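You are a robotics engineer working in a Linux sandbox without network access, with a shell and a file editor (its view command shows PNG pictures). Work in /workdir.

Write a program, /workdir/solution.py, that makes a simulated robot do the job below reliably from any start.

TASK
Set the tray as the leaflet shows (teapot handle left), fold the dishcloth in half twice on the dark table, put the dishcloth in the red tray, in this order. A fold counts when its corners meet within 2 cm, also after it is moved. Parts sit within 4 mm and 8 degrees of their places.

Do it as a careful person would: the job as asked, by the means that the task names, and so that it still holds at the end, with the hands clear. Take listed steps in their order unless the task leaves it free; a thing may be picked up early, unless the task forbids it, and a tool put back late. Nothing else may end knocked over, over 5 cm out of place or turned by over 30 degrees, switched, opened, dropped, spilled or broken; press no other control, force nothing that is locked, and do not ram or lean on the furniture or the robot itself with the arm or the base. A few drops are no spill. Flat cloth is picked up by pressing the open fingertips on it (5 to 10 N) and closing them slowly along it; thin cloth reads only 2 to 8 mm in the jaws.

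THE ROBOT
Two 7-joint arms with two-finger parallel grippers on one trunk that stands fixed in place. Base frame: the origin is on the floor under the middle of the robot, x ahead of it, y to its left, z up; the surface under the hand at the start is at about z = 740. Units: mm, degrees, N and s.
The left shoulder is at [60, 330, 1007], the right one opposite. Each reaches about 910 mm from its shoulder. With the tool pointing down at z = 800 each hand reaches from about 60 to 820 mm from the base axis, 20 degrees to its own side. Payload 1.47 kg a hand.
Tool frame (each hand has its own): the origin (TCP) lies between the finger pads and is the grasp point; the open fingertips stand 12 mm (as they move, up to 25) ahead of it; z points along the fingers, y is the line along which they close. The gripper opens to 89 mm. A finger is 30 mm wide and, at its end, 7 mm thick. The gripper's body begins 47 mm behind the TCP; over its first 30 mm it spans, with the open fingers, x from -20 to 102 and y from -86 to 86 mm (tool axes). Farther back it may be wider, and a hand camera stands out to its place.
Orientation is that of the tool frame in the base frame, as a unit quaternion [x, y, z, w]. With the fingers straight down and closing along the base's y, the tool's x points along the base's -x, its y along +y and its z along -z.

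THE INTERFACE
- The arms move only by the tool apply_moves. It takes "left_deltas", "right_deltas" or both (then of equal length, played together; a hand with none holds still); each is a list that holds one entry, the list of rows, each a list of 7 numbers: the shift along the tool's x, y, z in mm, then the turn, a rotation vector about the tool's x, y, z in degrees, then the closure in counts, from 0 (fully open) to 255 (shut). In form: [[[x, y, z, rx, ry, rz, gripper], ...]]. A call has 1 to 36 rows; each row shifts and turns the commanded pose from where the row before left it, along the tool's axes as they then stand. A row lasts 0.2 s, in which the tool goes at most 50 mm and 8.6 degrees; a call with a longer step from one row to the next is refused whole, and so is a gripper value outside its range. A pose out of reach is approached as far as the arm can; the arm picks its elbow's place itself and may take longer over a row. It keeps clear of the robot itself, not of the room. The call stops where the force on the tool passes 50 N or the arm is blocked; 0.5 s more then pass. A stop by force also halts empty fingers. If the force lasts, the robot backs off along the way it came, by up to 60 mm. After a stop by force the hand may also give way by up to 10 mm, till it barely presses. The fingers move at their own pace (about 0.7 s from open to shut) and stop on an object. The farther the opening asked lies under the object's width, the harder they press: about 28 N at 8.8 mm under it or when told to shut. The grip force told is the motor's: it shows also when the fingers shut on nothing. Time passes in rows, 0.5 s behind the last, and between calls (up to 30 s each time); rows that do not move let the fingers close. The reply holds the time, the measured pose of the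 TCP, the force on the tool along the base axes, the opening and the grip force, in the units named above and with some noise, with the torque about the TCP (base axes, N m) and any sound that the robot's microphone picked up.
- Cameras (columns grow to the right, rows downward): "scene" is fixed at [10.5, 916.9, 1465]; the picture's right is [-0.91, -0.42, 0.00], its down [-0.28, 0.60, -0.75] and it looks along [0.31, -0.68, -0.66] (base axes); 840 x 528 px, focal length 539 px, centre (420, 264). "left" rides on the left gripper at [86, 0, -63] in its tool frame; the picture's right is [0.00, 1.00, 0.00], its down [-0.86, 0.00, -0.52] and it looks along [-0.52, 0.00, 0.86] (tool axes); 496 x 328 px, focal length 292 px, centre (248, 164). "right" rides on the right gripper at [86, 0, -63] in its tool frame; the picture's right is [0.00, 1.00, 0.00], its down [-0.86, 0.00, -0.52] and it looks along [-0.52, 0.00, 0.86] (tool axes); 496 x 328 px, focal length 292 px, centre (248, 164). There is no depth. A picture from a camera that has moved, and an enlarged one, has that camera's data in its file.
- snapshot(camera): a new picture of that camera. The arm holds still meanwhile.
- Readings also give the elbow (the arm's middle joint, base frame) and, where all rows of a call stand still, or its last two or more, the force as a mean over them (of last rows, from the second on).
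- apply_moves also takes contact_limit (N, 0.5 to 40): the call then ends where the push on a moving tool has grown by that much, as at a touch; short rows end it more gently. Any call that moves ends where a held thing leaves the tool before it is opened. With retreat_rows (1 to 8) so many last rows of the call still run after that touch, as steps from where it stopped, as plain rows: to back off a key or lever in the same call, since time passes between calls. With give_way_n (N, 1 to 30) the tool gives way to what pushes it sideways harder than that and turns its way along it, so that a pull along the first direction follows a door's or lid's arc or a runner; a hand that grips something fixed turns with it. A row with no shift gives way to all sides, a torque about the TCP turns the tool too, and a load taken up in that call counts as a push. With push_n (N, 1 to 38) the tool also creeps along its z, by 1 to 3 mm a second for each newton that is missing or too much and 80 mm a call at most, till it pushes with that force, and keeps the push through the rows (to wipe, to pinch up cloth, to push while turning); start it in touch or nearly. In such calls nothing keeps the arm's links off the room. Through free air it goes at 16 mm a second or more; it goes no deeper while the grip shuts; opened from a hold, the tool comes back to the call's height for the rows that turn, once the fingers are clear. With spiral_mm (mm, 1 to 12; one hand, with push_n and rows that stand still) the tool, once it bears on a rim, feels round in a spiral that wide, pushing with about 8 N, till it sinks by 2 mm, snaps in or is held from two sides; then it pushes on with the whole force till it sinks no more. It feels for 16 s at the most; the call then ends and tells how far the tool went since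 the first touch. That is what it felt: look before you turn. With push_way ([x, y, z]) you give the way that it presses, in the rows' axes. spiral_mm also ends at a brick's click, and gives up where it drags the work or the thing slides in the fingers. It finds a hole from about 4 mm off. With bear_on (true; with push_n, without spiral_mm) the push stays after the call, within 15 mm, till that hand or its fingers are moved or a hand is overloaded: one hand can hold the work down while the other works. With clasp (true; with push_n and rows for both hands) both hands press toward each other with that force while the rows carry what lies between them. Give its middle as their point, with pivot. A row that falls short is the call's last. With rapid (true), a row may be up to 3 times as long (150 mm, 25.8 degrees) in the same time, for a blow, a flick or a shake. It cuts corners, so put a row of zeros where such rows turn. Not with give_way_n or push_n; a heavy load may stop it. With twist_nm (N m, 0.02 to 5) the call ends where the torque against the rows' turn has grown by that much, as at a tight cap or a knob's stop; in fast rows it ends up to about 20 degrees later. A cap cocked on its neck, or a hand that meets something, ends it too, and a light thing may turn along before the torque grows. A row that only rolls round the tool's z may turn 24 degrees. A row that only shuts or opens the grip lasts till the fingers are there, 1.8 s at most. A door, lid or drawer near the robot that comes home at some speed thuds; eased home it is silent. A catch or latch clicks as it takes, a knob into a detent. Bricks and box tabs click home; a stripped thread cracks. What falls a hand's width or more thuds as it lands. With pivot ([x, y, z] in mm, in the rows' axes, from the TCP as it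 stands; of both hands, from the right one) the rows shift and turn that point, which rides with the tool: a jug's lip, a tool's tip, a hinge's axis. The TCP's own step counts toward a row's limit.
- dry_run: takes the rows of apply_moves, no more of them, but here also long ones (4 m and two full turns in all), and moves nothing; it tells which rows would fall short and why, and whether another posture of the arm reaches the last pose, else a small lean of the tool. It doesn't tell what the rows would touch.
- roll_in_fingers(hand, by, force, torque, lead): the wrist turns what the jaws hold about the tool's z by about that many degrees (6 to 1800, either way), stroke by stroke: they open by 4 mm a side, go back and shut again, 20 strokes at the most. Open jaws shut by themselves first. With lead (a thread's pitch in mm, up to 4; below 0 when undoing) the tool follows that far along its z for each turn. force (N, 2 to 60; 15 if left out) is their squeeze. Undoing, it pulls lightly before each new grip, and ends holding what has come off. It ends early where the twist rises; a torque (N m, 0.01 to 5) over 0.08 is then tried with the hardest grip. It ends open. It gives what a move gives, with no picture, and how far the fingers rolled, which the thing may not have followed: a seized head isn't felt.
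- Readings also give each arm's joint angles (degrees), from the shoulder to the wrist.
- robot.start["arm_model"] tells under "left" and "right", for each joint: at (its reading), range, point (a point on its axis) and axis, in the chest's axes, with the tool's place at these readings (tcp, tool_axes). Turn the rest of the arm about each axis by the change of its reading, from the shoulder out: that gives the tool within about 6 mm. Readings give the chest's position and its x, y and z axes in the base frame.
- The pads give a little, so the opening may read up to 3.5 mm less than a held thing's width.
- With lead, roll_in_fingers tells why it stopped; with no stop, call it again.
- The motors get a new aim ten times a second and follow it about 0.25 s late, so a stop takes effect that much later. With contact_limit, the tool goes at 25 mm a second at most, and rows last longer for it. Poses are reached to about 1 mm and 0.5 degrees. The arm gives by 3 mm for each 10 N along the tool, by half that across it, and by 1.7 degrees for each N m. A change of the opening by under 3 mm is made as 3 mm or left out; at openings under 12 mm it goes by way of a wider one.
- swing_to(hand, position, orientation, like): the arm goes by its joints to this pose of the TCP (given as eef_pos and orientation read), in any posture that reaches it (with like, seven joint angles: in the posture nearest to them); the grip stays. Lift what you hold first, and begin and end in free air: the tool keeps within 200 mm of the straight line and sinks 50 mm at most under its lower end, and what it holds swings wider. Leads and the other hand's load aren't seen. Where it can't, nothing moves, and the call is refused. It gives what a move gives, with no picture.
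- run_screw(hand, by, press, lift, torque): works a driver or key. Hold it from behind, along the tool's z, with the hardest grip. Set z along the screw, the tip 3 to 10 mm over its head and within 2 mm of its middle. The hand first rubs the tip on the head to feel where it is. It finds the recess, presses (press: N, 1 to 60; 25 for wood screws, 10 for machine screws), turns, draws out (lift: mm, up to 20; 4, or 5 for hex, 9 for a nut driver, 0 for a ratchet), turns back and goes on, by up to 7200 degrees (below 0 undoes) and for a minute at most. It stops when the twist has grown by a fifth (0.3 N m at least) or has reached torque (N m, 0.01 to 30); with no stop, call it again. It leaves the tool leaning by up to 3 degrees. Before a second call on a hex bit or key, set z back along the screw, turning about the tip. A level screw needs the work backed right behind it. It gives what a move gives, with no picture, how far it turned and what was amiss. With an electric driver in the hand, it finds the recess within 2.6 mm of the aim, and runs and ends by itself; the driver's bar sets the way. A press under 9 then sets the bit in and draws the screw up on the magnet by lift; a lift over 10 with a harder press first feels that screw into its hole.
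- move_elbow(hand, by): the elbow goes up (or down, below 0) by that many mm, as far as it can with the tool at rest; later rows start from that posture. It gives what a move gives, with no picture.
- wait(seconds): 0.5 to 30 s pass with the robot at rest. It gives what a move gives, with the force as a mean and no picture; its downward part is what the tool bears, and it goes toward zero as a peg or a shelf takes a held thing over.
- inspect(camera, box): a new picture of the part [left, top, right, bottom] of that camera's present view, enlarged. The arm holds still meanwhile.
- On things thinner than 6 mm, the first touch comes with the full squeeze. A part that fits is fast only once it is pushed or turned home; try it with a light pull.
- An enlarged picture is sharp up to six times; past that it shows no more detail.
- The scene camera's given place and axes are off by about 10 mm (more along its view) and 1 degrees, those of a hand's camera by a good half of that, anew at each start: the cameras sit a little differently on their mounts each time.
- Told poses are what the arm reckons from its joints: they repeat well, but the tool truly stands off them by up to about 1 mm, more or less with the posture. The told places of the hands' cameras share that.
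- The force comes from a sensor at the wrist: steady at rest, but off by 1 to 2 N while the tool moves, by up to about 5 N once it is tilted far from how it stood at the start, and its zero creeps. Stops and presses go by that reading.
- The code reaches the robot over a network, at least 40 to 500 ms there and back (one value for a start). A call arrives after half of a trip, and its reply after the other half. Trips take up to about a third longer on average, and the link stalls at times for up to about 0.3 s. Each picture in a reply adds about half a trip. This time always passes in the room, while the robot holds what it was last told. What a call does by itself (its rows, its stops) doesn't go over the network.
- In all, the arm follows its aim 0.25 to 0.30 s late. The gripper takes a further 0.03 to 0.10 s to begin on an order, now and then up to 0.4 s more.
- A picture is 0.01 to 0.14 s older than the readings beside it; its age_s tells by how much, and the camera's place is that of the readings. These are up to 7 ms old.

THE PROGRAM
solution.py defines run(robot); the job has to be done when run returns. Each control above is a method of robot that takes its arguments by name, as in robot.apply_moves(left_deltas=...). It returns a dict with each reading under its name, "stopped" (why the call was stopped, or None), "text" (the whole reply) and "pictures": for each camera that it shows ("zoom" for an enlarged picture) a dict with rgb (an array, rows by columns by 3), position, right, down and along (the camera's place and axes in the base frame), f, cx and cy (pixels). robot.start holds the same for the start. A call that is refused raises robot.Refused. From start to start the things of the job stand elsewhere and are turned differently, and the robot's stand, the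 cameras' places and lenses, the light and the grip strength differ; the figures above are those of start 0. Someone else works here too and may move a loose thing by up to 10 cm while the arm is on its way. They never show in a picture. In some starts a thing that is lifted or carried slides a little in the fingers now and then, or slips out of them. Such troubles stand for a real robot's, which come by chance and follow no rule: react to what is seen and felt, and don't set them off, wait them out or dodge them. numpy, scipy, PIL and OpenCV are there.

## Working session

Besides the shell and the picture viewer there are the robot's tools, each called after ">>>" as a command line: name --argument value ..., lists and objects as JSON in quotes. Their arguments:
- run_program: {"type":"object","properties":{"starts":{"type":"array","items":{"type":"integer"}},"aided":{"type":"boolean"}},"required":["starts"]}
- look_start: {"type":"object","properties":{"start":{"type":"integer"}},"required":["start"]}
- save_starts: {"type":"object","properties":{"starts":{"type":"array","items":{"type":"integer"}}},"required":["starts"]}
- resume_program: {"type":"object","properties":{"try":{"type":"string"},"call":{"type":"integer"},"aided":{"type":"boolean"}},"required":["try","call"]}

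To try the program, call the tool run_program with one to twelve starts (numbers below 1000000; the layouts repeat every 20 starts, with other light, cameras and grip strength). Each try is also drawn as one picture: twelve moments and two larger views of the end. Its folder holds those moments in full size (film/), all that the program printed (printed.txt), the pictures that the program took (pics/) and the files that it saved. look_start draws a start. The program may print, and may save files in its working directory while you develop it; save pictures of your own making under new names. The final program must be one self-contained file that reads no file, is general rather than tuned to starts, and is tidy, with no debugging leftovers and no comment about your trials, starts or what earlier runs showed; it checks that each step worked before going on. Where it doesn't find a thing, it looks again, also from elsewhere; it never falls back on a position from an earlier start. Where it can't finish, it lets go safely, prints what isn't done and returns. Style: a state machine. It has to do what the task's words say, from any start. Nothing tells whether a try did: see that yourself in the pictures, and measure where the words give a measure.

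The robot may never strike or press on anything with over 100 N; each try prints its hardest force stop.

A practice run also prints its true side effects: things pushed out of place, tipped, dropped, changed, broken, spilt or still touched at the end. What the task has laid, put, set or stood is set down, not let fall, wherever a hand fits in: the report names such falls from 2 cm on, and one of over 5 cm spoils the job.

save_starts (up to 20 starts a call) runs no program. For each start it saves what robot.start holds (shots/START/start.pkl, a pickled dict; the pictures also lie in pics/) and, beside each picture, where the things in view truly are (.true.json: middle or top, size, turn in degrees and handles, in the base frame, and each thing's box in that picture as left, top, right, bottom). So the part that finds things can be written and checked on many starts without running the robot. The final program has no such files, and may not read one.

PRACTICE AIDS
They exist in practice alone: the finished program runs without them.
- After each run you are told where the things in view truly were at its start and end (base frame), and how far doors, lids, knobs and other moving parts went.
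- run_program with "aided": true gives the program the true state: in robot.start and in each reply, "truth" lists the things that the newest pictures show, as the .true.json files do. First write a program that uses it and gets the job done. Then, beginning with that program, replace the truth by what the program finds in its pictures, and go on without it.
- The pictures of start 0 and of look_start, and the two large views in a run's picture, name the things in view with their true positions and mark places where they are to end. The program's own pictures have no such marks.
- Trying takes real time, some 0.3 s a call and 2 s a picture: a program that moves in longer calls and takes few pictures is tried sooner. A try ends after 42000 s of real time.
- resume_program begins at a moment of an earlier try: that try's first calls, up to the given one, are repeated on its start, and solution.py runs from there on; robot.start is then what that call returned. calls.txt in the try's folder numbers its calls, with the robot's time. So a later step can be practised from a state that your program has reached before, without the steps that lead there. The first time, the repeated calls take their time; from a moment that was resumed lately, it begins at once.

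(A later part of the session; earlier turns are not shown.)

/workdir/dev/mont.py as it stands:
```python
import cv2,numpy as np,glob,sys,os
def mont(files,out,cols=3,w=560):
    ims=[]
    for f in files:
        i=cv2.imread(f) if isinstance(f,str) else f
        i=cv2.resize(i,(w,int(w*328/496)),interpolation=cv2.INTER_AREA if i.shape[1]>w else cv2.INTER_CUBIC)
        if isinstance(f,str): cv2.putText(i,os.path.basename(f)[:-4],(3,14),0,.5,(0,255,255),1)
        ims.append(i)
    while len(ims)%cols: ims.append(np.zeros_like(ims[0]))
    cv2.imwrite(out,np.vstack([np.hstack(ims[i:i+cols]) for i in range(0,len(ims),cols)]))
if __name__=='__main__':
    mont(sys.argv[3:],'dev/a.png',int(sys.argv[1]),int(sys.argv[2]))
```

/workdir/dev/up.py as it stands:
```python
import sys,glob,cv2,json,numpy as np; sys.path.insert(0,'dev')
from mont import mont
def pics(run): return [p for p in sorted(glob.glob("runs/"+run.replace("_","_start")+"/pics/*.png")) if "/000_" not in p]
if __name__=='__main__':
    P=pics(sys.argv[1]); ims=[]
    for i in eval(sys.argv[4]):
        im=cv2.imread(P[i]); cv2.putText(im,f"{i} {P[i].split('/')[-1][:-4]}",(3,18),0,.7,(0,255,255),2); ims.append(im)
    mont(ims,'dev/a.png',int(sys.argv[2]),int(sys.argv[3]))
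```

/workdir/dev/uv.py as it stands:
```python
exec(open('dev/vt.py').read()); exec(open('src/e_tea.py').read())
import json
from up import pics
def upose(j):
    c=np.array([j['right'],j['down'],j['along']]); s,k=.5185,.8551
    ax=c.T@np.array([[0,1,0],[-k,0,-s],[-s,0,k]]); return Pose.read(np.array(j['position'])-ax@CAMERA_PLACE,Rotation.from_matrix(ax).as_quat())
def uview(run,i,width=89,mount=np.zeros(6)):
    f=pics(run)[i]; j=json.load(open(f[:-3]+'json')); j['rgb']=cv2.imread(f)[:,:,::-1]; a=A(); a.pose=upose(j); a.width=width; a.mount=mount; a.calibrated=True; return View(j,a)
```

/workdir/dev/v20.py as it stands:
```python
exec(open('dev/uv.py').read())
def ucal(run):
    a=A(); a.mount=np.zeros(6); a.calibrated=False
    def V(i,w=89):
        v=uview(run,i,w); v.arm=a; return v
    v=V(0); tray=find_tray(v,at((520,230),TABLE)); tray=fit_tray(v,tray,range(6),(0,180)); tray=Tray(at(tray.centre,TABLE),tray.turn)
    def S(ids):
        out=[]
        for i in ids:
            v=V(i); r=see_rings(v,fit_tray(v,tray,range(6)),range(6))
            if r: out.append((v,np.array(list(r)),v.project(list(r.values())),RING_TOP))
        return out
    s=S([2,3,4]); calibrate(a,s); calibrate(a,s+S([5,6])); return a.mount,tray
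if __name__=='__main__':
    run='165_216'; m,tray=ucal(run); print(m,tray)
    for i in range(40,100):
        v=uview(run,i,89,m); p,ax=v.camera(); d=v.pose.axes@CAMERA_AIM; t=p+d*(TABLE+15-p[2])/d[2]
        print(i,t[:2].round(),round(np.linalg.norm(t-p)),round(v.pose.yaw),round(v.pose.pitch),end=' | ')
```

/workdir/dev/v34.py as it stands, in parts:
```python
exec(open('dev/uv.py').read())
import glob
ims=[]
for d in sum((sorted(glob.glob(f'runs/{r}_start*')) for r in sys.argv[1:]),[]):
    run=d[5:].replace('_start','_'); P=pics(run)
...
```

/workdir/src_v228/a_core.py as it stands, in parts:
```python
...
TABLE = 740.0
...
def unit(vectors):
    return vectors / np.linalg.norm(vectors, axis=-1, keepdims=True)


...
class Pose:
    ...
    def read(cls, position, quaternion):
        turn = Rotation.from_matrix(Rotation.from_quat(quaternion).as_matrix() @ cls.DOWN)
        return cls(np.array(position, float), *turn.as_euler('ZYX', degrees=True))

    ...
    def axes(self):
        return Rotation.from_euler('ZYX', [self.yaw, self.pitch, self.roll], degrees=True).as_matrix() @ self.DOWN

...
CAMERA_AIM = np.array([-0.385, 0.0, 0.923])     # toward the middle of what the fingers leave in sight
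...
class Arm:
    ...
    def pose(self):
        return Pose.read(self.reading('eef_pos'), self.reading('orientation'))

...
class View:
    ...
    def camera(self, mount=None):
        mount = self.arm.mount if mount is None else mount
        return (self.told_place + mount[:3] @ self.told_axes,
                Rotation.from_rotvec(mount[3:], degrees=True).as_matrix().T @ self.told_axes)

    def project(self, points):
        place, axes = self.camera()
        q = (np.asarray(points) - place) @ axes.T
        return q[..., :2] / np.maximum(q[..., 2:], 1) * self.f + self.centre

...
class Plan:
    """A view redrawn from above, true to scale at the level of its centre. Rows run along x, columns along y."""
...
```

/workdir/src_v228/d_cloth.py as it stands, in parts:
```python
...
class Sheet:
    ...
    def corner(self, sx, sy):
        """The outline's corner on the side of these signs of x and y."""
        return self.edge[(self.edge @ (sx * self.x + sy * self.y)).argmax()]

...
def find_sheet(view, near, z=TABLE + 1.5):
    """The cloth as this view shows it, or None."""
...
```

View /workdir/dev/a.png

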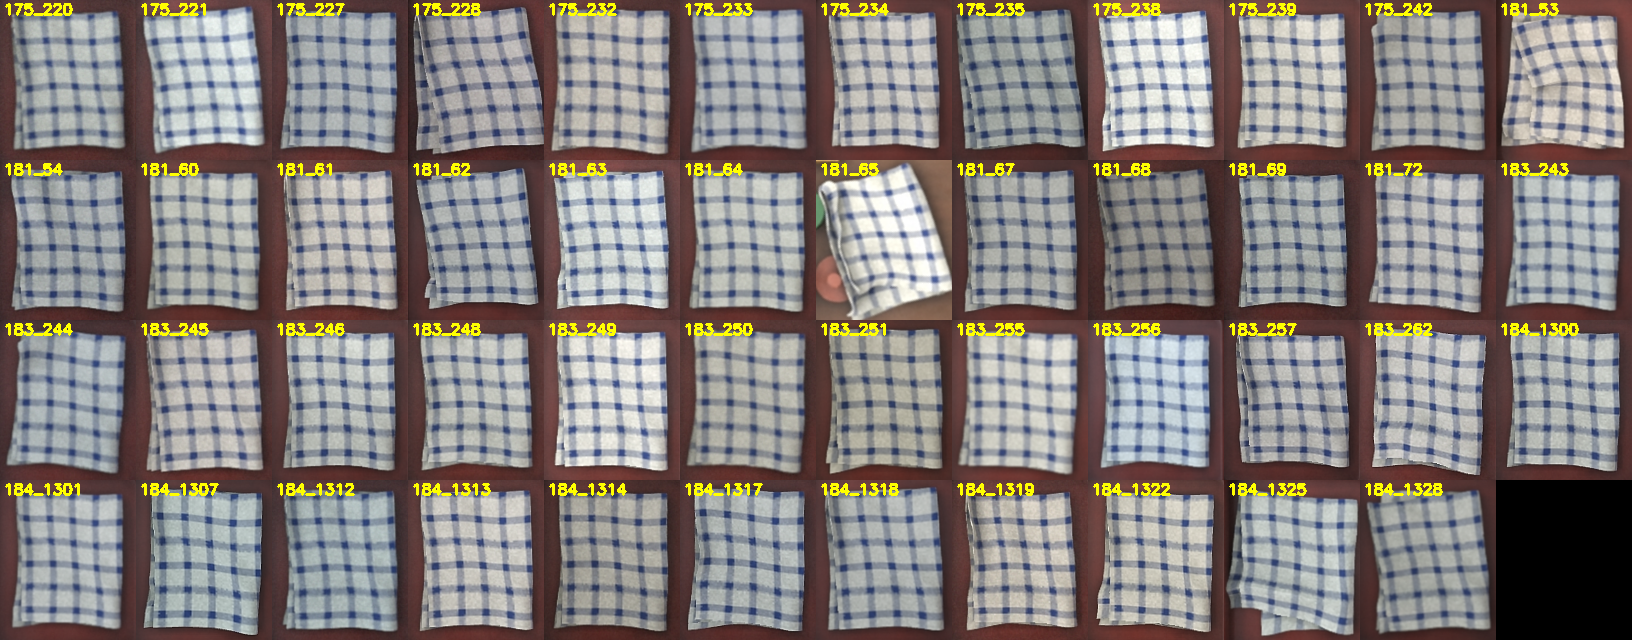

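```bash
cd /workdir && cat > dev/v35.py <<'E'
exec(open('dev/uv.py').read())
import glob
out=[]
def blunt(s):
    d=unit(s.x+s.y); e=s.edge[(s.edge-s.corner(1,1))@d>-7]; return np.ptp(e@np.cross(Z,d))
for d in sum((sorted(glob.glob(f'runs/{r}_start*')) for r in sys.argv[1:]),[]):
    run=d[5:].replace('_start','_'); P=pics(run)
    if 'right' not in P[-1]: continue
    sq=''.join('R' if 'right' in p else 'L' for p in P); k=sq.rfind('LRLRR')+4
    r=[]
    for i in (k,-1):
        v=uview(run,i); p,ax=v.camera(); dd=v.pose.axes@CAMERA_AIM; t=p+dd*(TABLE+10-p[2])/dd[2]
        s=find_sheet(v,t,TABLE+10)
        pl=Plan(v,s.corner(1,1)-[15,15,0],45,.6); im=np.ascontiguousarray(pl.rgb[::-1,::-1,::-1].astype(np.uint8))
        cv2.putText(im,f'{run} {i} {blunt(s):.0f}',(3,14),0,.45,(0,255,255),1); r.append((blunt(s),im))
    out.append(r)
out.sort(key=lambda r:-r[0][0])
print([(int(r[0][0]),int(r[1][0])) for r in out])
cv2.imwrite('dev/a.png',np.vstack([np.hstack([r[j][1] for r in out[:10]]) for j in (0,1)]))
E
python3 dev/v35.py 175 183 184 226 228
```

```text
[(38, 28), (33, 27), (29, 16), (24, 21), (24, 16), (23, 17), (21, 13), (19, 16), (19, 24), (19, 17), (18, 16), (17, 18), (17, 15), (17, 17), (17, 16), (17, 15), (17, 15), (17, 15), (17, 17), (17, 16), (17, 16), (16, 16), (16, 17), (16, 19), (16, 15), (16, 14), (16, 16), (16, 35), (16, 25), (16, 15), (16, 19), (16, 16), (16, 17), (16, 19), (16, 17), (16, 17), (16, 15), (16, 17), (16, 14), (16, 16), (16, 16), (16, 17), (15, 16), (15, 16), (15, 16), (15, 12), (15, 19), (15, 20), (15, 16), (14, 16), (14, 16), (14, 16), (14, 14), (14, 17), (14, 14), (14, 16), (12, 18), (12, 14)]
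```

View /workdir/dev/a.png

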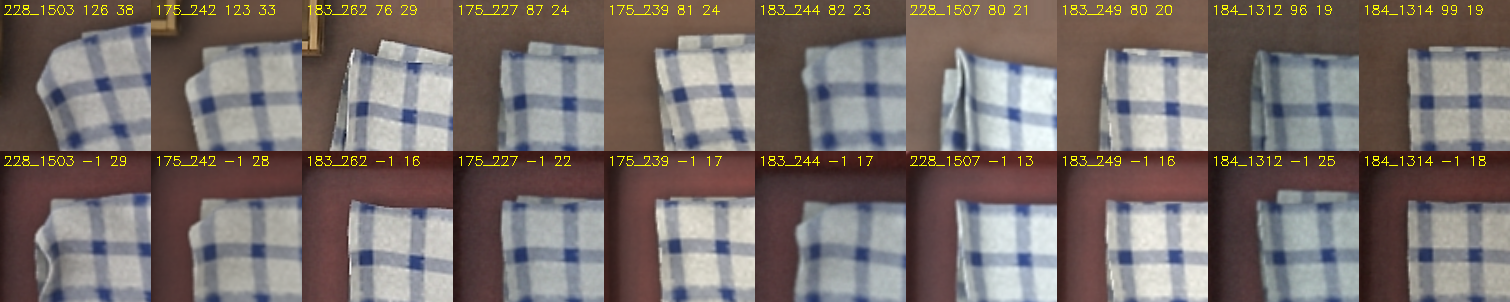

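>>> run_program --starts '[1602,1604,1606,1609,1611,1612,1615,1617,1623,1625,1628,1630]'

```text
start 1602: the program ran to its end; ended at 610 s after 335 calls; force stops 0; side effects: none; picture: runs/229_start1602/film.png
truly, at the start (base frame, mm): clay teapot middle [375.0, 211.0, 772.0], turned -2.0 degrees; tea strainer middle [344.0, 62.0, 758.0], turned 84.0 degrees; teapot lid middle [353.0, -33.0, 756.0], turned 116.0 degrees; green tea caddy middle [441.0, 55.0, 775.0], turned 96.0 degrees; caddy lid middle [507.0, -53.0, 750.0], turned 87.0 degrees; tasting cup middle [590.0, 319.0, 765.0], turned 133.0 degrees; tasting cup middle [591.0, 432.0, 765.0], turned -9.0 degrees; tasting cup middle [502.0, 367.0, 765.0], turned 27.0 degrees; tasting cup middle [339.0, 375.0, 765.0], turned -117.0 degrees; dishcloth middle [491.0, -248.0, 741.0], its own corners [[317.0, -104.0, 741.0], [314.0, -377.0, 741.0], [657.0, -386.0, 741.0], [660.0, -112.0, 742.0]], 100% lying open; dark table top [630.0, -100.0, 740.0], turned -90.0 degrees; towel basket top [500.0, -500.0, 745.0], turned -90.0 degrees; bamboo tea tray middle [585.0, 125.0, 748.0], turned -90.0 degrees; tea tray leaflet middle [826.0, 163.0, 873.0], turned -94.0 degrees; red tray middle [500.0, -500.0, 755.0], turned -90.0 degrees
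truly, at the end (base frame, mm): clay teapot middle [632.0, 171.0, 780.0], turned 179.0 degrees; tea strainer middle [619.0, 144.0, 796.0], turned 104.0 degrees; teapot lid middle [620.0, 144.0, 823.0], turned -174.0 degrees; green tea caddy middle [626.0, 37.0, 783.0], turned 97.0 degrees; caddy lid middle [626.0, 37.0, 814.0], turned 138.0 degrees; tasting cup middle [533.0, 30.0, 773.0], turned 102.0 degrees; tasting cup middle [533.0, 158.0, 773.0], turned -69.0 degrees; tasting cup middle [533.0, 93.0, 773.0], turned -84.0 degrees; tasting cup middle [533.0, 221.0, 773.0], turned -9.0 degrees; dishcloth middle [500.0, -501.0, 749.0], its own corners [[414.0, -432.0, 748.0], [418.0, -436.0, 754.0], [421.0, -445.0, 755.0], [424.0, -437.0, 746.0]], 28% lying open; dark table top [630.0, -100.0, 740.0], turned -90.0 degrees; towel basket top [500.0, -500.0, 745.0], turned -90.0 degrees; red tray middle [500.0, -500.0, 755.0], turned -90.0 degrees; red end cap middle [500.0, 685.0, 753.0], turned 90.0 degrees; orange offer flag middle [580.0, 700.0, 773.0], turned -90.0 degrees; red end cap middle [500.0, 740.0, 753.0], turned 90.0 degrees
carry: a move did not get through (stopped in row 6 (left hand): the held thing left the tool; the commanded pose is now the measured one)
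Done.

start 1604: the program ran to its end; ended at 647 s after 339 calls; force stops 0; side effects: none; picture: runs/229_start1604/film.png
truly, at the start (base frame, mm): clay teapot middle [306.0, 281.0, 772.0], turned 1.0 degrees; tea strainer middle [260.0, 161.0, 758.0], turned 88.0 degrees; teapot lid middle [259.0, 69.0, 756.0], turned 83.0 degrees; green tea caddy middle [342.0, 138.0, 775.0], turned 87.0 degrees; caddy lid middle [339.0, 51.0, 750.0], turned 96.0 degrees; tasting cup middle [383.0, 508.0, 765.0], turned -138.0 degrees; tasting cup middle [430.0, 421.0, 765.0], turned 107.0 degrees; tasting cup middle [284.0, 416.0, 765.0], turned 106.0 degrees; tasting cup middle [511.0, 487.0, 765.0], turned 70.0 degrees; dishcloth middle [372.0, -137.0, 741.0], its own corners [[195.0, 4.0, 741.0], [198.0, -269.0, 741.0], [541.0, -270.0, 741.0], [537.0, 3.0, 742.0]], 100% lying open; dark table top [530.0, 0.0, 740.0], turned -90.0 degrees; tea tray leaflet middle [685.0, 293.0, 873.0], turned -90.0 degrees; bamboo tea tray middle [485.0, 225.0, 748.0], turned -90.0 degrees; red tray middle [400.0, -400.0, 755.0], turned -90.0 degrees
truly, at the end (base frame, mm): clay teapot middle [532.0, 271.0, 780.0], turned 178.0 degrees; teapot lid middle [519.0, 244.0, 823.0], turned 116.0 degrees; green tea caddy middle [525.0, 136.0, 783.0], turned -32.0 degrees; caddy lid middle [525.0, 136.0, 814.0], turned 136.0 degrees; tasting cup middle [433.0, 321.0, 773.0], turned -79.0 degrees; tasting cup middle [433.0, 129.0, 773.0], turned 67.0 degrees; tasting cup middle [433.0, 193.0, 773.0], turned -24.0 degrees; tasting cup middle [433.0, 257.0, 773.0], turned 59.0 degrees; dishcloth middle [400.0, -403.0, 749.0], its own corners [[314.0, -336.0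, 748.0], [323.0, -338.0, 752.0], [323.0, -345.0, 753.0], [323.0, -340.0, 746.0]], 28% lying open; dark table top [530.0, 0.0, 740.0], turned -90.0 degrees; towel basket top [400.0, -400.0, 745.0], turned -90.0 degrees; red tray middle [400.0, -400.0, 755.0], turned -90.0 degrees; bamboo tea tray middle [485.0, 225.0, 748.0], turned -90.0 degrees; tea tray leaflet middle [685.0, 293.0, 873.0], turned -90.0 degrees
grip: the caddy does not stand where it was sought
Done.

start 1606: the program ran to its end; ended at 544 s after 305 calls; force stops 0; side effects: none; picture: runs/229_start1606/film.png
truly, at the start (base frame, mm): clay teapot middle [293.0, 293.0, 772.0], turned 0.0 degrees; tea strainer middle [292.0, 444.0, 758.0], turned -4.0 degrees; teapot lid middle [262.0, 75.0, 756.0], turned -103.0 degrees; green tea caddy middle [349.0, 152.0, 775.0], turned 77.0 degrees; caddy lid middle [274.0, 165.0, 750.0], turned 89.0 degrees; tasting cup middle [631.0, 499.0, 765.0], turned -167.0 degrees; tasting cup middle [472.0, 522.0, 765.0], turned 70.0 degrees; tasting cup middle [381.0, 528.0, 765.0], turned -154.0 degrees; tasting cup middle [420.0, 424.0, 765.0], turned 22.0 degrees; dishcloth middle [378.0, -126.0, 741.0], its own corners [[189.0, -3.0, 741.0], [217.0, -275.0, 741.0], [559.0, -244.0, 741.0], [530.0, 28.0, 742.0]], 100% lying open; dark table top [530.0, 0.0, 740.0], turned -90.0 degrees; towel basket top [400.0, -400.0, 745.0], turned -90.0 degrees; red end cap middle [400.0, 785.0, 753.0], turned 90.0 degrees; red end cap middle [400.0, 840.0, 753.0], turned 90.0 degrees; orange offer flag middle [480.0, 800.0, 773.0], turned -90.0 degrees; bamboo tea tray middle [485.0, 225.0, 748.0], turned -90.0 degrees
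truly, at the end (base frame, mm): clay teapot middle [532.0, 271.0, 780.0], turned 178.0 degrees; teapot lid middle [518.0, 244.0, 823.0], turned -13.0 degrees; green tea caddy middle [525.0, 137.0, 783.0], turned 56.0 degrees; caddy lid middle [525.0, 137.0, 814.0], turned 109.0 degrees; tasting cup middle [433.0, 321.0, 773.0], turned -177.0 degrees; tasting cup middle [433.0, 192.0, 773.0], turned -49.0 degrees; tasting cup middle [433.0, 256.0, 773.0], turned -54.0 degrees; tasting cup middle [433.0, 128.0, 773.0], turned -19.0 degrees; dishcloth middle [400.0, -402.0, 749.0], its own corners [[315.0, -332.0, 748.0], [318.0, -336.0, 754.0], [323.0, -342.0, 755.0], [323.0, -338.0, 746.0]], 27% lying open; dark table top [530.0, 0.0, 740.0], turned -90.0 degrees; towel basket top [400.0, -400.0, 745.0], turned -90.0 degrees; red tray middle [400.0, -400.0, 755.0], turned -90.0 degrees; bamboo tea tray middle [485.0, 225.0, 748.0], turned -90.0 degrees; tea tray leaflet middle [701.0, 209.0, 873.0], turned -87.0 degrees
Done.

start 1609: the program ran to its end; ended at 620 s after 323 calls; force stops 0; side effects: none; picture: runs/229_start1609/film.png
truly, at the start (base frame, mm): clay teapot middle [340.0, 283.0, 772.0], turned -3.0 degrees; tea strainer middle [321.0, 150.0, 758.0], turned 110.0 degrees; teapot lid middle [314.0, 62.0, 756.0], turned 93.0 degrees; green tea caddy middle [405.0, 152.0, 775.0], turned 87.0 degrees; caddy lid middle [400.0, 65.0, 750.0], turned 94.0 degrees; tasting cup middle [390.0, 400.0, 765.0], turned 94.0 degrees; tasting cup middle [598.0, 442.0, 765.0], turned -101.0 degrees; tasting cup middle [514.0, 423.0, 765.0], turned -13.0 degrees; tasting cup middle [469.0, 545.0, 765.0], turned -31.0 degrees; dishcloth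 middle [436.0, -135.0, 741.0], its own corners [[254.0, 0.0, 741.0], [266.0, -274.0, 741.0], [609.0, -264.0, 741.0], [597.0, 9.0, 742.0]], 100% lying open; dark table top [580.0, 0.0, 740.0], turned -90.0 degrees; towel basket top [450.0, -400.0, 745.0], turned -90.0 degrees; bamboo tea tray middle [535.0, 225.0, 748.0], turned -90.0 degrees
truly, at the end (base frame, mm): clay teapot middle [581.0, 272.0, 780.0], turned 179.0 degrees; teapot lid middle [570.0, 245.0, 823.0], turned 173.0 degrees; tasting cup middle [483.0, 129.0, 773.0], turned 54.0 degrees; tasting cup middle [483.0, 258.0, 773.0], turned 20.0 degrees; tasting cup middle [483.0, 321.0, 773.0], turned 29.0 degrees; dishcloth middle [450.0, -403.0, 749.0], its own corners [[364.0, -333.0, 748.0], [376.0, -336.0, 750.0], [373.0, -343.0, 752.0], [374.0, -338.0, 746.0]], 29% lying open; towel basket top [450.0, -400.0, 745.0], turned -90.0 degrees; red tray middle [450.0, -400.0, 755.0], turned -90.0 degrees; bamboo tea tray middle [535.0, 225.0, 748.0], turned -90.0 degrees
Done.

start 1611: the program ran to its end; ended at 616 s after 316 calls; force stops 0; side effects: none; picture: runs/229_start1611/film.png
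truly, at the start (base frame, mm): clay teapot middle [415.0, 356.0, 772.0], turned -3.0 degrees; tea strainer middle [331.0, 190.0, 758.0], turned 95.0 degrees; teapot lid middle [345.0, 109.0, 756.0], turned 84.0 degrees; green tea caddy middle [442.0, 223.0, 775.0], turned 100.0 degrees; caddy lid middle [576.0, 94.0, 750.0], turned 160.0 degrees; tasting cup middle [613.0, 477.0, 765.0], turned -10.0 degrees; tasting cup middle [518.0, 539.0, 765.0], turned 153.0 degrees; tasting cup middle [681.0, 586.0, 765.0], turned -40.0 degrees; tasting cup middle [411.0, 516.0, 765.0], turned 85.0 degrees; dishcloth middle [469.0, -89.0, 741.0], its own corners [[295.0, 56.0, 741.0], [292.0, -217.0, 741.0], [635.0, -228.0, 741.0], [638.0, 46.0, 742.0]], 100% lying open; dark table top [630.0, 50.0, 740.0], turned -90.0 degrees; towel basket top [500.0, -350.0, 745.0], turned -90.0 degrees; bamboo tea tray middle [585.0, 275.0, 748.0], turned -90.0 degrees; red tray middle [500.0, -350.0, 755.0], turned -90.0 degrees
truly, at the end (base frame, mm): clay teapot middle [632.0, 321.0, 780.0], turned 179.0 degrees; teapot lid middle [618.0, 294.0, 823.0], turned 129.0 degrees; green tea caddy middle [626.0, 186.0, 783.0], turned 80.0 degrees; caddy lid middle [626.0, 186.0, 814.0], turned -133.0 degrees; tasting cup middle [533.0, 242.0, 773.0], turned 32.0 degrees; tasting cup middle [533.0, 371.0, 773.0], turned 30.0 degrees; tasting cup middle [533.0, 307.0, 773.0], turned -176.0 degrees; dishcloth middle [501.0, -352.0, 749.0], its own corners [[422.0, -280.0, 748.0], [422.0, -284.0, 753.0], [423.0, -293.0, 754.0], [427.0, -286.0, 746.0]], 28% lying open; dark table top [630.0, 50.0, 740.0], turned -90.0 degrees; towel basket top [500.0, -350.0, 745.0], turned -90.0 degrees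; red tray middle [500.0, -350.0, 755.0], turned -90.0 degrees; bamboo tea tray middle [585.0, 275.0, 748.0], turned -90.0 degrees
Done.

start 1612: the program ran to its end; ended at 587 s after 303 calls; force stops 0; side effects: none; picture: runs/229_start1612/film.png
truly, at the start (base frame, mm): clay teapot middle [309.0, 373.0, 772.0], turned -1.0 degrees; tea strainer middle [246.0, 188.0, 758.0], turned 69.0 degrees; teapot lid middle [267.0, 101.0, 756.0], turned 89.0 degrees; green tea caddy middle [342.0, 191.0, 775.0], turned 100.0 degrees; caddy lid middle [350.0, 109.0, 750.0], turned 85.0 degrees; tasting cup middle [265.0, 505.0, 765.0], turned 41.0 degrees; tasting cup middle [435.0, 468.0, 765.0], turned 103.0 degrees; tasting cup middle [454.0, 573.0, 765.0], turned -117.0 degrees; tasting cup middle [639.0, 484.0, 765.0], turned 52.0 degrees; dishcloth middle [370.0, -80.0, 741.0], its own corners [[199.0, 68.0, 741.0], [191.0, -205.0, 741.0], [533.0, -221.0, 741.0], [541.0, 53.0, 742.0]], 100% lying open; dark table top [530.0, 50.0, 740.0], turned -90.0 degrees; towel basket top [400.0, -350.0, 745.0], turned -90.0 degrees; bamboo tea tray middle [485.0, 275.0, 748.0], turned -90.0 degrees; tea tray leaflet middle [752.0, 202.0, 873.0], turned -87.0 degrees; red tray middle [400.0, -350.0, 755.0], turned -90.0 degrees
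truly, at the end (base frame, mm): clay teapot middle [532.0, 322.0, 780.0], turned -180.0 degrees; teapot lid middle [520.0, 297.0, 823.0], turned 179.0 degrees; green tea caddy middle [526.0, 187.0, 783.0], turned 91.0 degrees; caddy lid middle [526.0, 187.0, 814.0], turned 76.0 degrees; tasting cup middle [434.0, 244.0, 773.0], turned -99.0 degrees; tasting cup middle [433.0, 180.0, 773.0], turned 62.0 degrees; tasting cup middle [433.0, 307.0, 773.0], turned -17.0 degrees; tasting cup middle [433.0, 372.0, 773.0], turned 52.0 degrees; dishcloth middle [401.0, -352.0, 749.0], its own corners [[316.0, -283.0, 748.0], [319.0, -287.0, 754.0], [322.0, -296.0, 753.0], [326.0, -287.0, 746.0]], 28% lying open; dark table top [530.0, 50.0, 740.0], turned -90.0 degrees; towel basket top [400.0, -350.0, 745.0], turned -90.0 degrees; bamboo tea tray middle [485.0, 275.0, 748.0], turned -90.0 degrees; red tray middle [400.0, -350.0, 755.0], turned -90.0 degrees; tea tray leaflet middle [752.0, 202.0, 873.0], turned -87.0 degrees
Done.

start 1615: the program ran to its end; ended at 582 s after 303 calls; force stops 0; side effects: none; picture: runs/229_start1615/film.png
truly, at the start (base frame, mm): clay teapot middle [361.0, 380.0, 772.0], turned 1.0 degrees; tea strainer middle [326.0, 255.0, 758.0], turned 90.0 degrees; teapot lid middle [287.0, 166.0, 756.0], turned 92.0 degrees; green tea caddy middle [312.0, 520.0, 775.0], turned 139.0 degrees; caddy lid middle [401.0, 169.0, 750.0], turned 104.0 degrees; tasting cup middle [462.0, 614.0, 765.0], turned -47.0 degrees; tasting cup middle [621.0, 515.0, 765.0], turned 72.0 degrees; tasting cup middle [396.0, 517.0, 765.0], turned 165.0 degrees; tasting cup middle [562.0, 623.0, 765.0], turned 100.0 degrees; dishcloth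 middle [487.0, -36.0, 741.0], its own corners [[323.0, 120.0, 741.0], [302.0, -153.0, 741.0], [644.0, -184.0, 741.0], [664.0, 89.0, 742.0]], 100% lying open; dark table top [580.0, 100.0, 740.0], turned -90.0 degrees; towel basket top [450.0, -300.0, 745.0], turned -90.0 degrees; bamboo tea tray middle [535.0, 325.0, 748.0], turned -90.0 degrees; red tray middle [450.0, -300.0, 755.0], turned -90.0 degrees
truly, at the end (base frame, mm): clay teapot middle [581.0, 372.0, 780.0], turned -179.0 degrees; teapot lid middle [571.0, 346.0, 823.0], turned 131.0 degrees; green tea caddy middle [576.0, 237.0, 783.0], turned 59.0 degrees; caddy lid middle [576.0, 237.0, 814.0], turned 104.0 degrees; tasting cup middle [483.0, 357.0, 773.0], turned 43.0 degrees; tasting cup middle [482.0, 293.0, 773.0], turned -138.0 degrees; tasting cup middle [483.0, 229.0, 773.0], turned 125.0 degrees; tasting cup middle [482.0, 421.0, 773.0], turned 161.0 degrees; dishcloth middle [452.0, -303.0, 749.0], its own corners [[367.0, -234.0, 747.0], [382.0, -235.0, 750.0], [380.0, -242.0, 751.0], [374.0, -239.0, 746.0]], 28% lying open; dark table top [580.0, 100.0, 740.0], turned -90.0 degrees; towel basket top [450.0, -300.0, 745.0], turned -90.0 degrees; bamboo tea tray middle [535.0, 325.0, 748.0], turned -90.0 degrees; red tray middle [450.0, -300.0, 755.0], turned -90.0 degrees; tea tray leaflet middle [782.0, 251.0, 873.0], turned -87.0 degrees
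Done.

start 1617: the program ran to its end; ended at 755 s after 344 calls; force stops 0; side effects: none; picture: runs/229_start1617/film.png
truly, at the start (base frame, mm): clay teapot middle [321.0, 373.0, 772.0], turned 178.0 degrees; tea strainer middle [252.0, 240.0, 758.0], turned 30.0 degrees; teapot lid middle [259.0, 61.0, 756.0], turned 88.0 degrees; green tea caddy middle [300.0, 145.0, 775.0], turned 61.0 degrees; caddy lid middle [342.0, 68.0, 750.0], turned 90.0 degrees; tasting cup middle [366.0, 505.0, 765.0], turned -35.0 degrees; tasting cup middle [478.0, 514.0, 765.0], turned -155.0 degrees; tasting cup middle [460.0, 422.0, 765.0], turned -156.0 degrees; tasting cup middle [706.0, 375.0, 765.0], turned 77.0 degrees; dishcloth middle [437.0, -130.0, 741.0], its own corners [[260.0, 12.0, 741.0], [261.0, -261.0, 741.0], [605.0, -265.0, 741.0], [603.0, 9.0, 742.0]], 100% lying open; dark table top [530.0, 0.0, 740.0], turned -90.0 degrees; bamboo tea tray middle [485.0, 225.0, 748.0], turned -90.0 degrees; tea tray leaflet middle [718.0, 90.0, 873.0], turned -96.0 degrees; red tray middle [400.0, -400.0, 755.0], turned -90.0 degrees
truly, at the end (base frame, mm): clay teapot middle [532.0, 272.0, 780.0], turned -180.0 degrees; tea strainer middle [520.0, 244.0, 796.0], turned 72.0 degrees; teapot lid middle [520.0, 244.0, 823.0], turned 167.0 degrees; green tea caddy middle [526.0, 137.0, 783.0], turned 61.0 degrees; caddy lid middle [527.0, 136.0, 815.0], turned 102.0 degrees; tasting cup middle [433.0, 192.0, 773.0], turned -165.0 degrees; tasting cup middle [433.0, 257.0, 773.0], turned 133.0 degrees; tasting cup middle [433.0, 129.0, 773.0], turned 165.0 degrees; tasting cup middle [434.0, 321.0, 773.0], turned 66.0 degrees; dishcloth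 middle [399.0, -402.0, 749.0], its own corners [[316.0, -331.0, 748.0], [320.0, -335.0, 751.0], [321.0, -346.0, 752.0], [325.0, -336.0, 746.0]], 28% lying open; dark table top [530.0, 0.0, 740.0], turned -90.0 degrees; towel basket top [400.0, -400.0, 745.0], turned -90.0 degrees; red tray middle [400.0, -400.0, 755.0], turned -90.0 degrees; bamboo tea tray middle [485.0, 225.0, 748.0], turned -90.0 degrees
grip: the strainer does not stand where it was sought
Done.

start 1623: the program ran to its end; ended at 919 s after 432 calls; force stops 0; side effects: none; picture: runs/229_start1623/film.png
truly, at the start (base frame, mm): clay teapot middle [343.0, 243.0, 772.0], turned 0.0 degrees; tea strainer middle [280.0, 108.0, 758.0], turned 87.0 degrees; teapot lid middle [292.0, 17.0, 756.0], turned 76.0 degrees; green tea caddy middle [379.0, 102.0, 775.0], turned -90.0 degrees; caddy lid middle [397.0, 19.0, 750.0], turned 89.0 degrees; tasting cup middle [561.0, 428.0, 765.0], turned 93.0 degrees; tasting cup middle [354.0, 486.0, 765.0], turned -78.0 degrees; tasting cup middle [367.0, 405.0, 765.0], turned -51.0 degrees; tasting cup middle [637.0, 383.0, 765.0], turned -152.0 degrees; dishcloth middle [498.0, -190.0, 741.0], its own corners [[325.0, -43.0, 741.0], [320.0, -317.0, 741.0], [663.0, -329.0, 741.0], [668.0, -55.0, 742.0]], 100% lying open; dark table top [580.0, -50.0, 740.0], turned -90.0 degrees; towel basket top [450.0, -450.0, 745.0], turned -90.0 degrees; red end cap middle [450.0, 735.0, 753.0], turned 90.0 degrees; red end cap middle [450.0, 790.0, 753.0], turned 90.0 degrees; orange offer flag middle [530.0, 750.0, 773.0], turned -90.0 degrees; spacer tube middle [480.0, 860.0, 766.0], turned 90.0 degrees
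truly, at the end (base frame, mm): tasting cup middle [483.0, 271.0, 773.0], turned -18.0 degrees; tasting cup middle [483.0, 79.0, 773.0], turned 28.0 degrees; dishcloth middle [451.0, -453.0, 749.0], its own corners [[368.0, -381.0, 748.0], [371.0, -386.0, 755.0], [375.0, -394.0, 755.0], [378.0, -387.0, 746.0]], 28% lying open; towel basket top [450.0, -450.0, 745.0], turned -90.0 degrees; red tray middle [450.0, -450.0, 755.0], turned -90.0 degrees; bamboo tea tray middle [535.0, 175.0, 748.0], turned -90.0 degrees; orange offer flag middle [530.0, 750.0, 773.0], turned -90.0 degrees
carry: a move did not get through (stopped in row 16 (left hand): the held thing left the tool; the commanded pose is now the measured one)
roll_back: the teapot had to be rolled back onto its foot
park: the teapot had to be stood on a free spot
Done.

start 1625: the program ran to its end; ended at 2196 s after 956 calls; force stops 0; side effects: none; picture: runs/229_start1625/film.png
truly, at the start (base frame, mm): clay teapot middle [386.0, 216.0, 772.0], turned -7.0 degrees; tea strainer middle [338.0, 55.0, 758.0], turned 78.0 degrees; teapot lid middle [352.0, -30.0, 756.0], turned 93.0 degrees; green tea caddy middle [577.0, -61.0, 775.0], turned 97.0 degrees; caddy lid middle [438.0, 27.0, 750.0], turned 71.0 degrees; tasting cup middle [504.0, 313.0, 765.0], turned 44.0 degrees; tasting cup middle [345.0, 348.0, 765.0], turned 137.0 degrees; tasting cup middle [607.0, 304.0, 765.0], turned -170.0 degrees; tasting cup middle [635.0, 379.0, 765.0], turned -80.0 degrees; dishcloth middle [478.0, -239.0, 741.0], its own corners [[303.0, -96.0, 741.0], [302.0, -369.0, 741.0], [645.0, -376.0, 741.0], [646.0, -103.0, 742.0]], 100% lying open; dark table top [630.0, -100.0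, 740.0], turned -90.0 degrees; bamboo tea tray middle [585.0, 125.0, 748.0], turned -90.0 degrees; tea tray leaflet middle [850.0, 78.0, 873.0], turned -89.0 degrees; red tray middle [500.0, -500.0, 755.0], turned -90.0 degrees
truly, at the end (base frame, mm): clay teapot middle [633.0, 172.0, 780.0], turned 177.0 degrees; tea strainer middle [415.0, 101.0, 765.0], turned 84.0 degrees; teapot lid middle [352.0, -30.0, 756.0], turned 93.0 degrees; green tea caddy middle [577.0, -61.0, 775.0], turned 97.0 degrees; caddy lid middle [438.0, 27.0, 750.0], turned 71.0 degrees; tasting cup middle [504.0, 313.0, 765.0], turned 44.0 degrees; tasting cup middle [345.0, 348.0, 765.0], turned 137.0 degrees; tasting cup middle [612.0, 313.0, 765.0], turned -168.0 degrees; tasting cup middle [635.0, 379.0, 765.0], turned -80.0 degrees; dishcloth middle [478.0, -239.0, 741.0], its own corners [[303.0, -96.0, 741.0], [302.0, -369.0, 741.0], [645.0, -376.0, 741.0], [646.0, -103.0, 742.0]], 100% lying open; dark table top [630.0, -100.0, 740.0], turned -90.0 degrees; red tray middle [500.0, -500.0, 755.0], turned -90.0 degrees; bamboo tea tray middle [585.0, 125.0, 748.0], turned -90.0 degrees
grip: the teapot does not stand where it was sought
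carry: a move did not get through (stopped in row 15 (left hand): the held thing left the tool; the commanded pose is now the measured one)
take_tipped: the fingers did not shut squarely on the strainer
seek_tipped: the strainer was not found
take_tipped: the fingers did not shut squarely on the strainer
take_tipped: the fingers did not shut squarely on the strainer
take_tipped: the fingers did not shut squarely on the strainer
take_tipped: the fingers did not shut squarely on the strainer
seek_tipped: the strainer was not found
seek_tipped: the strainer was not found
Not done: the strainer is not set; the teapot lid is not set; the caddy is not set; the caddy lid is not set; the cup is not set; the cup is not set; the cup is not set; the cup is not set; the first fold's corners do not meet; the second fold's corners do not meet; the dishcloth is not in the red tray.

start 1628: the program ran to its end; ended at 559 s after 299 calls; force stops 0; side effects: none; picture: runs/229_start1628/film.png
truly, at the start (base frame, mm): clay teapot middle [324.0, 327.0, 772.0], turned -3.0 degrees; tea strainer middle [302.0, 192.0, 758.0], turned 75.0 degrees; teapot lid middle [299.0, 106.0, 756.0], turned 96.0 degrees; green tea caddy middle [401.0, 210.0, 775.0], turned 91.0 degrees; caddy lid middle [417.0, 93.0, 750.0], turned -84.0 degrees; tasting cup middle [323.0, 465.0, 765.0], turned 72.0 degrees; tasting cup middle [492.0, 542.0, 765.0], turned -27.0 degrees; tasting cup middle [629.0, 555.0, 765.0], turned 134.0 degrees; tasting cup middle [429.0, 456.0, 765.0], turned -8.0 degrees; dishcloth middle [425.0, -89.0, 741.0], its own corners [[251.0, 56.0, 741.0], [248.0, -217.0, 741.0], [591.0, -227.0, 741.0], [594.0, 47.0, 742.0]], 100% lying open;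 dark table top [580.0, 50.0, 740.0], turned -90.0 degrees; towel basket top [450.0, -350.0, 745.0], turned -90.0 degrees; bamboo tea tray middle [535.0, 275.0, 748.0], turned -90.0 degrees; red tray middle [450.0, -350.0, 755.0], turned -90.0 degrees
truly, at the end (base frame, mm): clay teapot middle [583.0, 322.0, 780.0], turned 179.0 degrees; tea strainer middle [571.0, 294.0, 796.0], turned 105.0 degrees; teapot lid middle [571.0, 295.0, 823.0], turned 136.0 degrees; green tea caddy middle [576.0, 188.0, 783.0], turned 71.0 degrees; caddy lid middle [576.0, 187.0, 814.0], turned -115.0 degrees; tasting cup middle [483.0, 244.0, 773.0], turned -57.0 degrees; tasting cup middle [483.0, 307.0, 773.0], turned -106.0 degrees; tasting cup middle [483.0, 372.0, 773.0], turned 134.0 degrees; tasting cup middle [483.0, 179.0, 773.0], turned -48.0 degrees; dishcloth middle [453.0, -349.0, 750.0], its own corners [[370.0, -277.0, 748.0], [378.0, -280.0, 750.0], [375.0, -290.0, 753.0], [381.0, -282.0, 746.0]], 27% lying open; dark table top [580.0, 50.0, 740.0], turned -90.0 degrees; towel basket top [450.0, -350.0, 745.0], turned -90.0 degrees; red tray middle [450.0, -350.0, 755.0], turned -90.0 degrees; bamboo tea tray middle [535.0, 275.0, 748.0], turned -90.0 degrees; tea tray leaflet middle [762.0, 263.0, 873.0], turned -84.0 degrees
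Done.

start 1630: the program ran to its end; ended at 599 s after 296 calls; force stops 0; side effects: none; picture: runs/229_start1630/film.png
truly, at the start (base frame, mm): clay teapot middle [274.0, 381.0, 772.0], turned -10.0 degrees; tea strainer middle [232.0, 251.0, 758.0], turned 99.0 degrees; teapot lid middle [245.0, 170.0, 756.0], turned 87.0 degrees; green tea caddy middle [549.0, 506.0, 775.0], turned -78.0 degrees; caddy lid middle [341.0, 224.0, 750.0], turned 94.0 degrees; tasting cup middle [315.0, 514.0, 765.0], turned -79.0 degrees; tasting cup middle [650.0, 605.0, 765.0], turned -61.0 degrees; tasting cup middle [460.0, 543.0, 765.0], turned 46.0 degrees; tasting cup middle [345.0, 623.0, 765.0], turned 60.0 degrees; dishcloth middle [428.0, -33.0, 741.0], its own corners [[243.0, 97.0, 741.0], [261.0, -175.0, 741.0], [604.0, -158.0, 741.0], [586.0, 115.0, 742.0]], 100% lying open; dark table top [530.0, 100.0, 740.0], turned -90.0 degrees; towel basket top [400.0, -300.0, 745.0], turned -90.0 degrees; bamboo tea tray middle [485.0, 325.0, 748.0], turned -90.0 degrees; tea tray leaflet middle [721.0, 326.0, 873.0], turned -96.0 degrees
truly, at the end (base frame, mm): clay teapot middle [532.0, 372.0, 780.0], turned -179.0 degrees; teapot lid middle [521.0, 344.0, 823.0], turned 130.0 degrees; green tea caddy middle [525.0, 236.0, 783.0], turned -88.0 degrees; caddy lid middle [525.0, 236.0, 814.0], turned 105.0 degrees; tasting cup middle [432.0, 228.0, 773.0], turned -139.0 degrees; tasting cup middle [433.0, 420.0, 773.0], turned -91.0 degrees; tasting cup middle [433.0, 293.0, 773.0], turned -93.0 degrees; tasting cup middle [433.0, 357.0, 773.0], turned -41.0 degrees; dishcloth middle [400.0, -302.0, 749.0], its own corners [[314.0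, -235.0, 748.0], [319.0, -237.0, 752.0], [320.0, -248.0, 755.0], [323.0, -240.0, 746.0]], 28% lying open; dark table top [530.0, 100.0, 740.0], turned -90.0 degrees; towel basket top [400.0, -300.0, 745.0], turned -90.0 degrees; bamboo tea tray middle [485.0, 325.0, 748.0], turned -90.0 degrees; red tray middle [400.0, -300.0, 755.0], turned -90.0 degrees; tea tray leaflet middle [721.0, 326.0, 873.0], turned -96.0 degrees
Done.
```

```bash
cd /workdir && cat > dev/v36.py <<'E'
__name__='x'; exec(open('dev/v20.py').read())
run=sys.argv[1]
for i in eval(sys.argv[2]):
    v=uview(run,i); p,ax=v.camera(); d=v.pose.axes@CAMERA_AIM; t=p+d*(TABLE+15-p[2])/d[2]
    if np.linalg.norm(t-p)<float(sys.argv[3]): print(i,*t[:2].astype(int),int(np.linalg.norm(t-p)),round(v.pose.yaw),round(v.pose.pitch),end=' | ')
E
python3 dev/v36.py 229_1625 "range(20,330)" 290
```

```text
20 585 145 284 -90 23 | 21 586 125 234 180 23 | 22 584 103 285 90 23 | 32 378 183 217 -157 0 | 33 401 192 157 -157 0 | 38 409 195 135 -157 0 | 43 597 134 167 30 0 | 44 618 145 226 30 0 | 45 348 45 189 140 0 | 46 366 31 129 140 0 | 47 372 25 107 140 0 | 50 583 148 284 -90 23 | 51 586 125 235 -180 23 | 52 584 104 283 90 23 | 79 515 297 265 -120 0 | 80 519 295 265 -51 0 | 81 515 297 265 19 0 | 90 608 282 264 -154 0 | 91 609 281 265 -84 0 | 92 609 278 266 -14 -16 | 95 585 147 284 -90 23 | 96 587 126 235 -180 23 | 97 582 102 283 90 23 | 124 515 296 262 -118 0 | 125 516 295 264 -48 0 | 126 515 296 264 21 -8 | 137 585 148 285 -90 23 | 138 585 125 234 180 23 | 139 584 103 284 91 23 | 166 515 294 264 -118 0 | 167 518 294 263 -48 0 | 168 516 296 264 22 -8 | 177 606 282 261 -153 0 | 178 606 281 263 -83 0 | 179 606 280 262 -12 -8 | 182 585 146 284 -90 23 | 183 586 125 234 -180 23 | 184 584 102 284 90 23 | 219 607 280 264 -155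 0 | 220 607 281 264 -84 0 | 221 608 280 264 -15 -16 | 224 585 146 284 -90 23 | 225 586 124 235 180 23 | 226 584 103 283 90 23 | 253 516 294 265 -118 0 | 254 516 294 265 -49 0 | 255 515 296 264 22 -8 | 264 609 285 264 -158 0 | 265 608 284 264 -88 0 | 266 609 283 264 -18 -16 | 269 584 146 284 -90 23 | 270 586 124 234 180 23 | 271 585 103 284 90 23 | 298 517 296 262 -117 0 | 299 517 295 263 -46 0 | 300 515 295 262 24 -8 | 309 609 287 265 -155 0 | 310 611 287 265 -86 0 | 311 611 285 265 -16 -8 | 314 586 148 285 -90 23 | 315 586 125 234 -180 23 | 316 584 103 284 90 23 | 
```

```bash
cd /workdir && python3 dev/up.py 229_1625 4 440 "[46,47,48,53,57,60,79,90]"
```

```text
(no output)
```

View /workdir/dev/a.png

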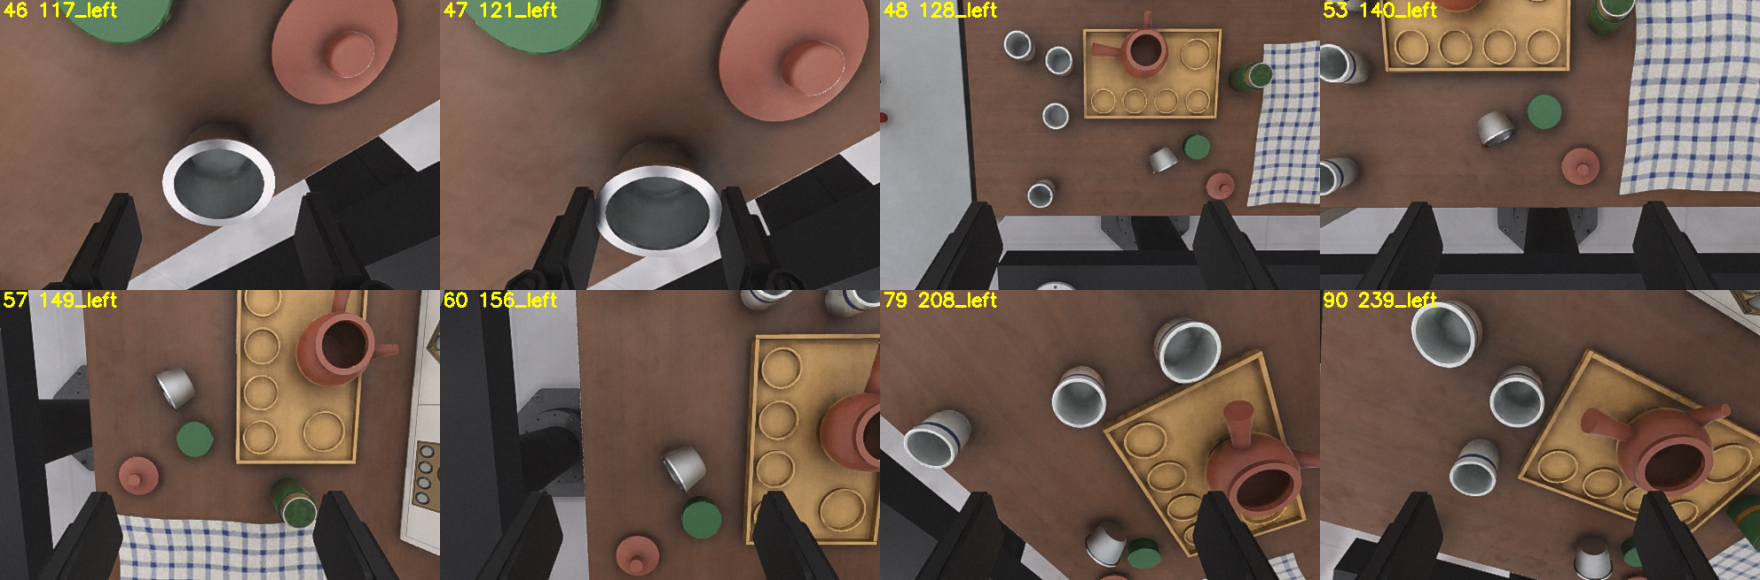

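```bash
cd /workdir && cat > dev/v37.py <<'E'
__name__='x'; exec(open('dev/v20.py').read())
run='229_1625'; m,tray=ucal(run); print(m.round(2).tolist()); ims=[]
for i in eval(sys.argv[1]):
    v=uview(run,i,89,m); p,ax=v.camera(); d=v.pose.axes@CAMERA_AIM; t=p+d*(TABLE+15-p[2])/d[2]
    x,y=v.project([418,92,765.])
    if not(10<x<486 and 10<y<318): continue
    im=cv2.getRectSubPix(v.rgb[...,::-1].astype(np.uint8).copy(),(90,90),(x,y)); im=cv2.resize(im,(180,180),interpolation=cv2.INTER_CUBIC)
    cv2.putText(im,f'{i} {t[0]:.0f},{t[1]:.0f} y{v.pose.yaw:.0f} p{v.pose.pitch:.0f}',(1,12),0,.4,(0,255,255),1); ims.append(im)
while len(ims)%9: ims.append(ims[0]*0)
cv2.imwrite('dev/a.png',np.vstack([np.hstack(ims[k:k+9]) for k in range(0,len(ims),9)]))
E
python3 dev/v37.py "list(range(53,93))+list(range(108,124))"
```

```text
[0.57, 0.06, -7.11, -0.07, -0.01, 0.13]
```

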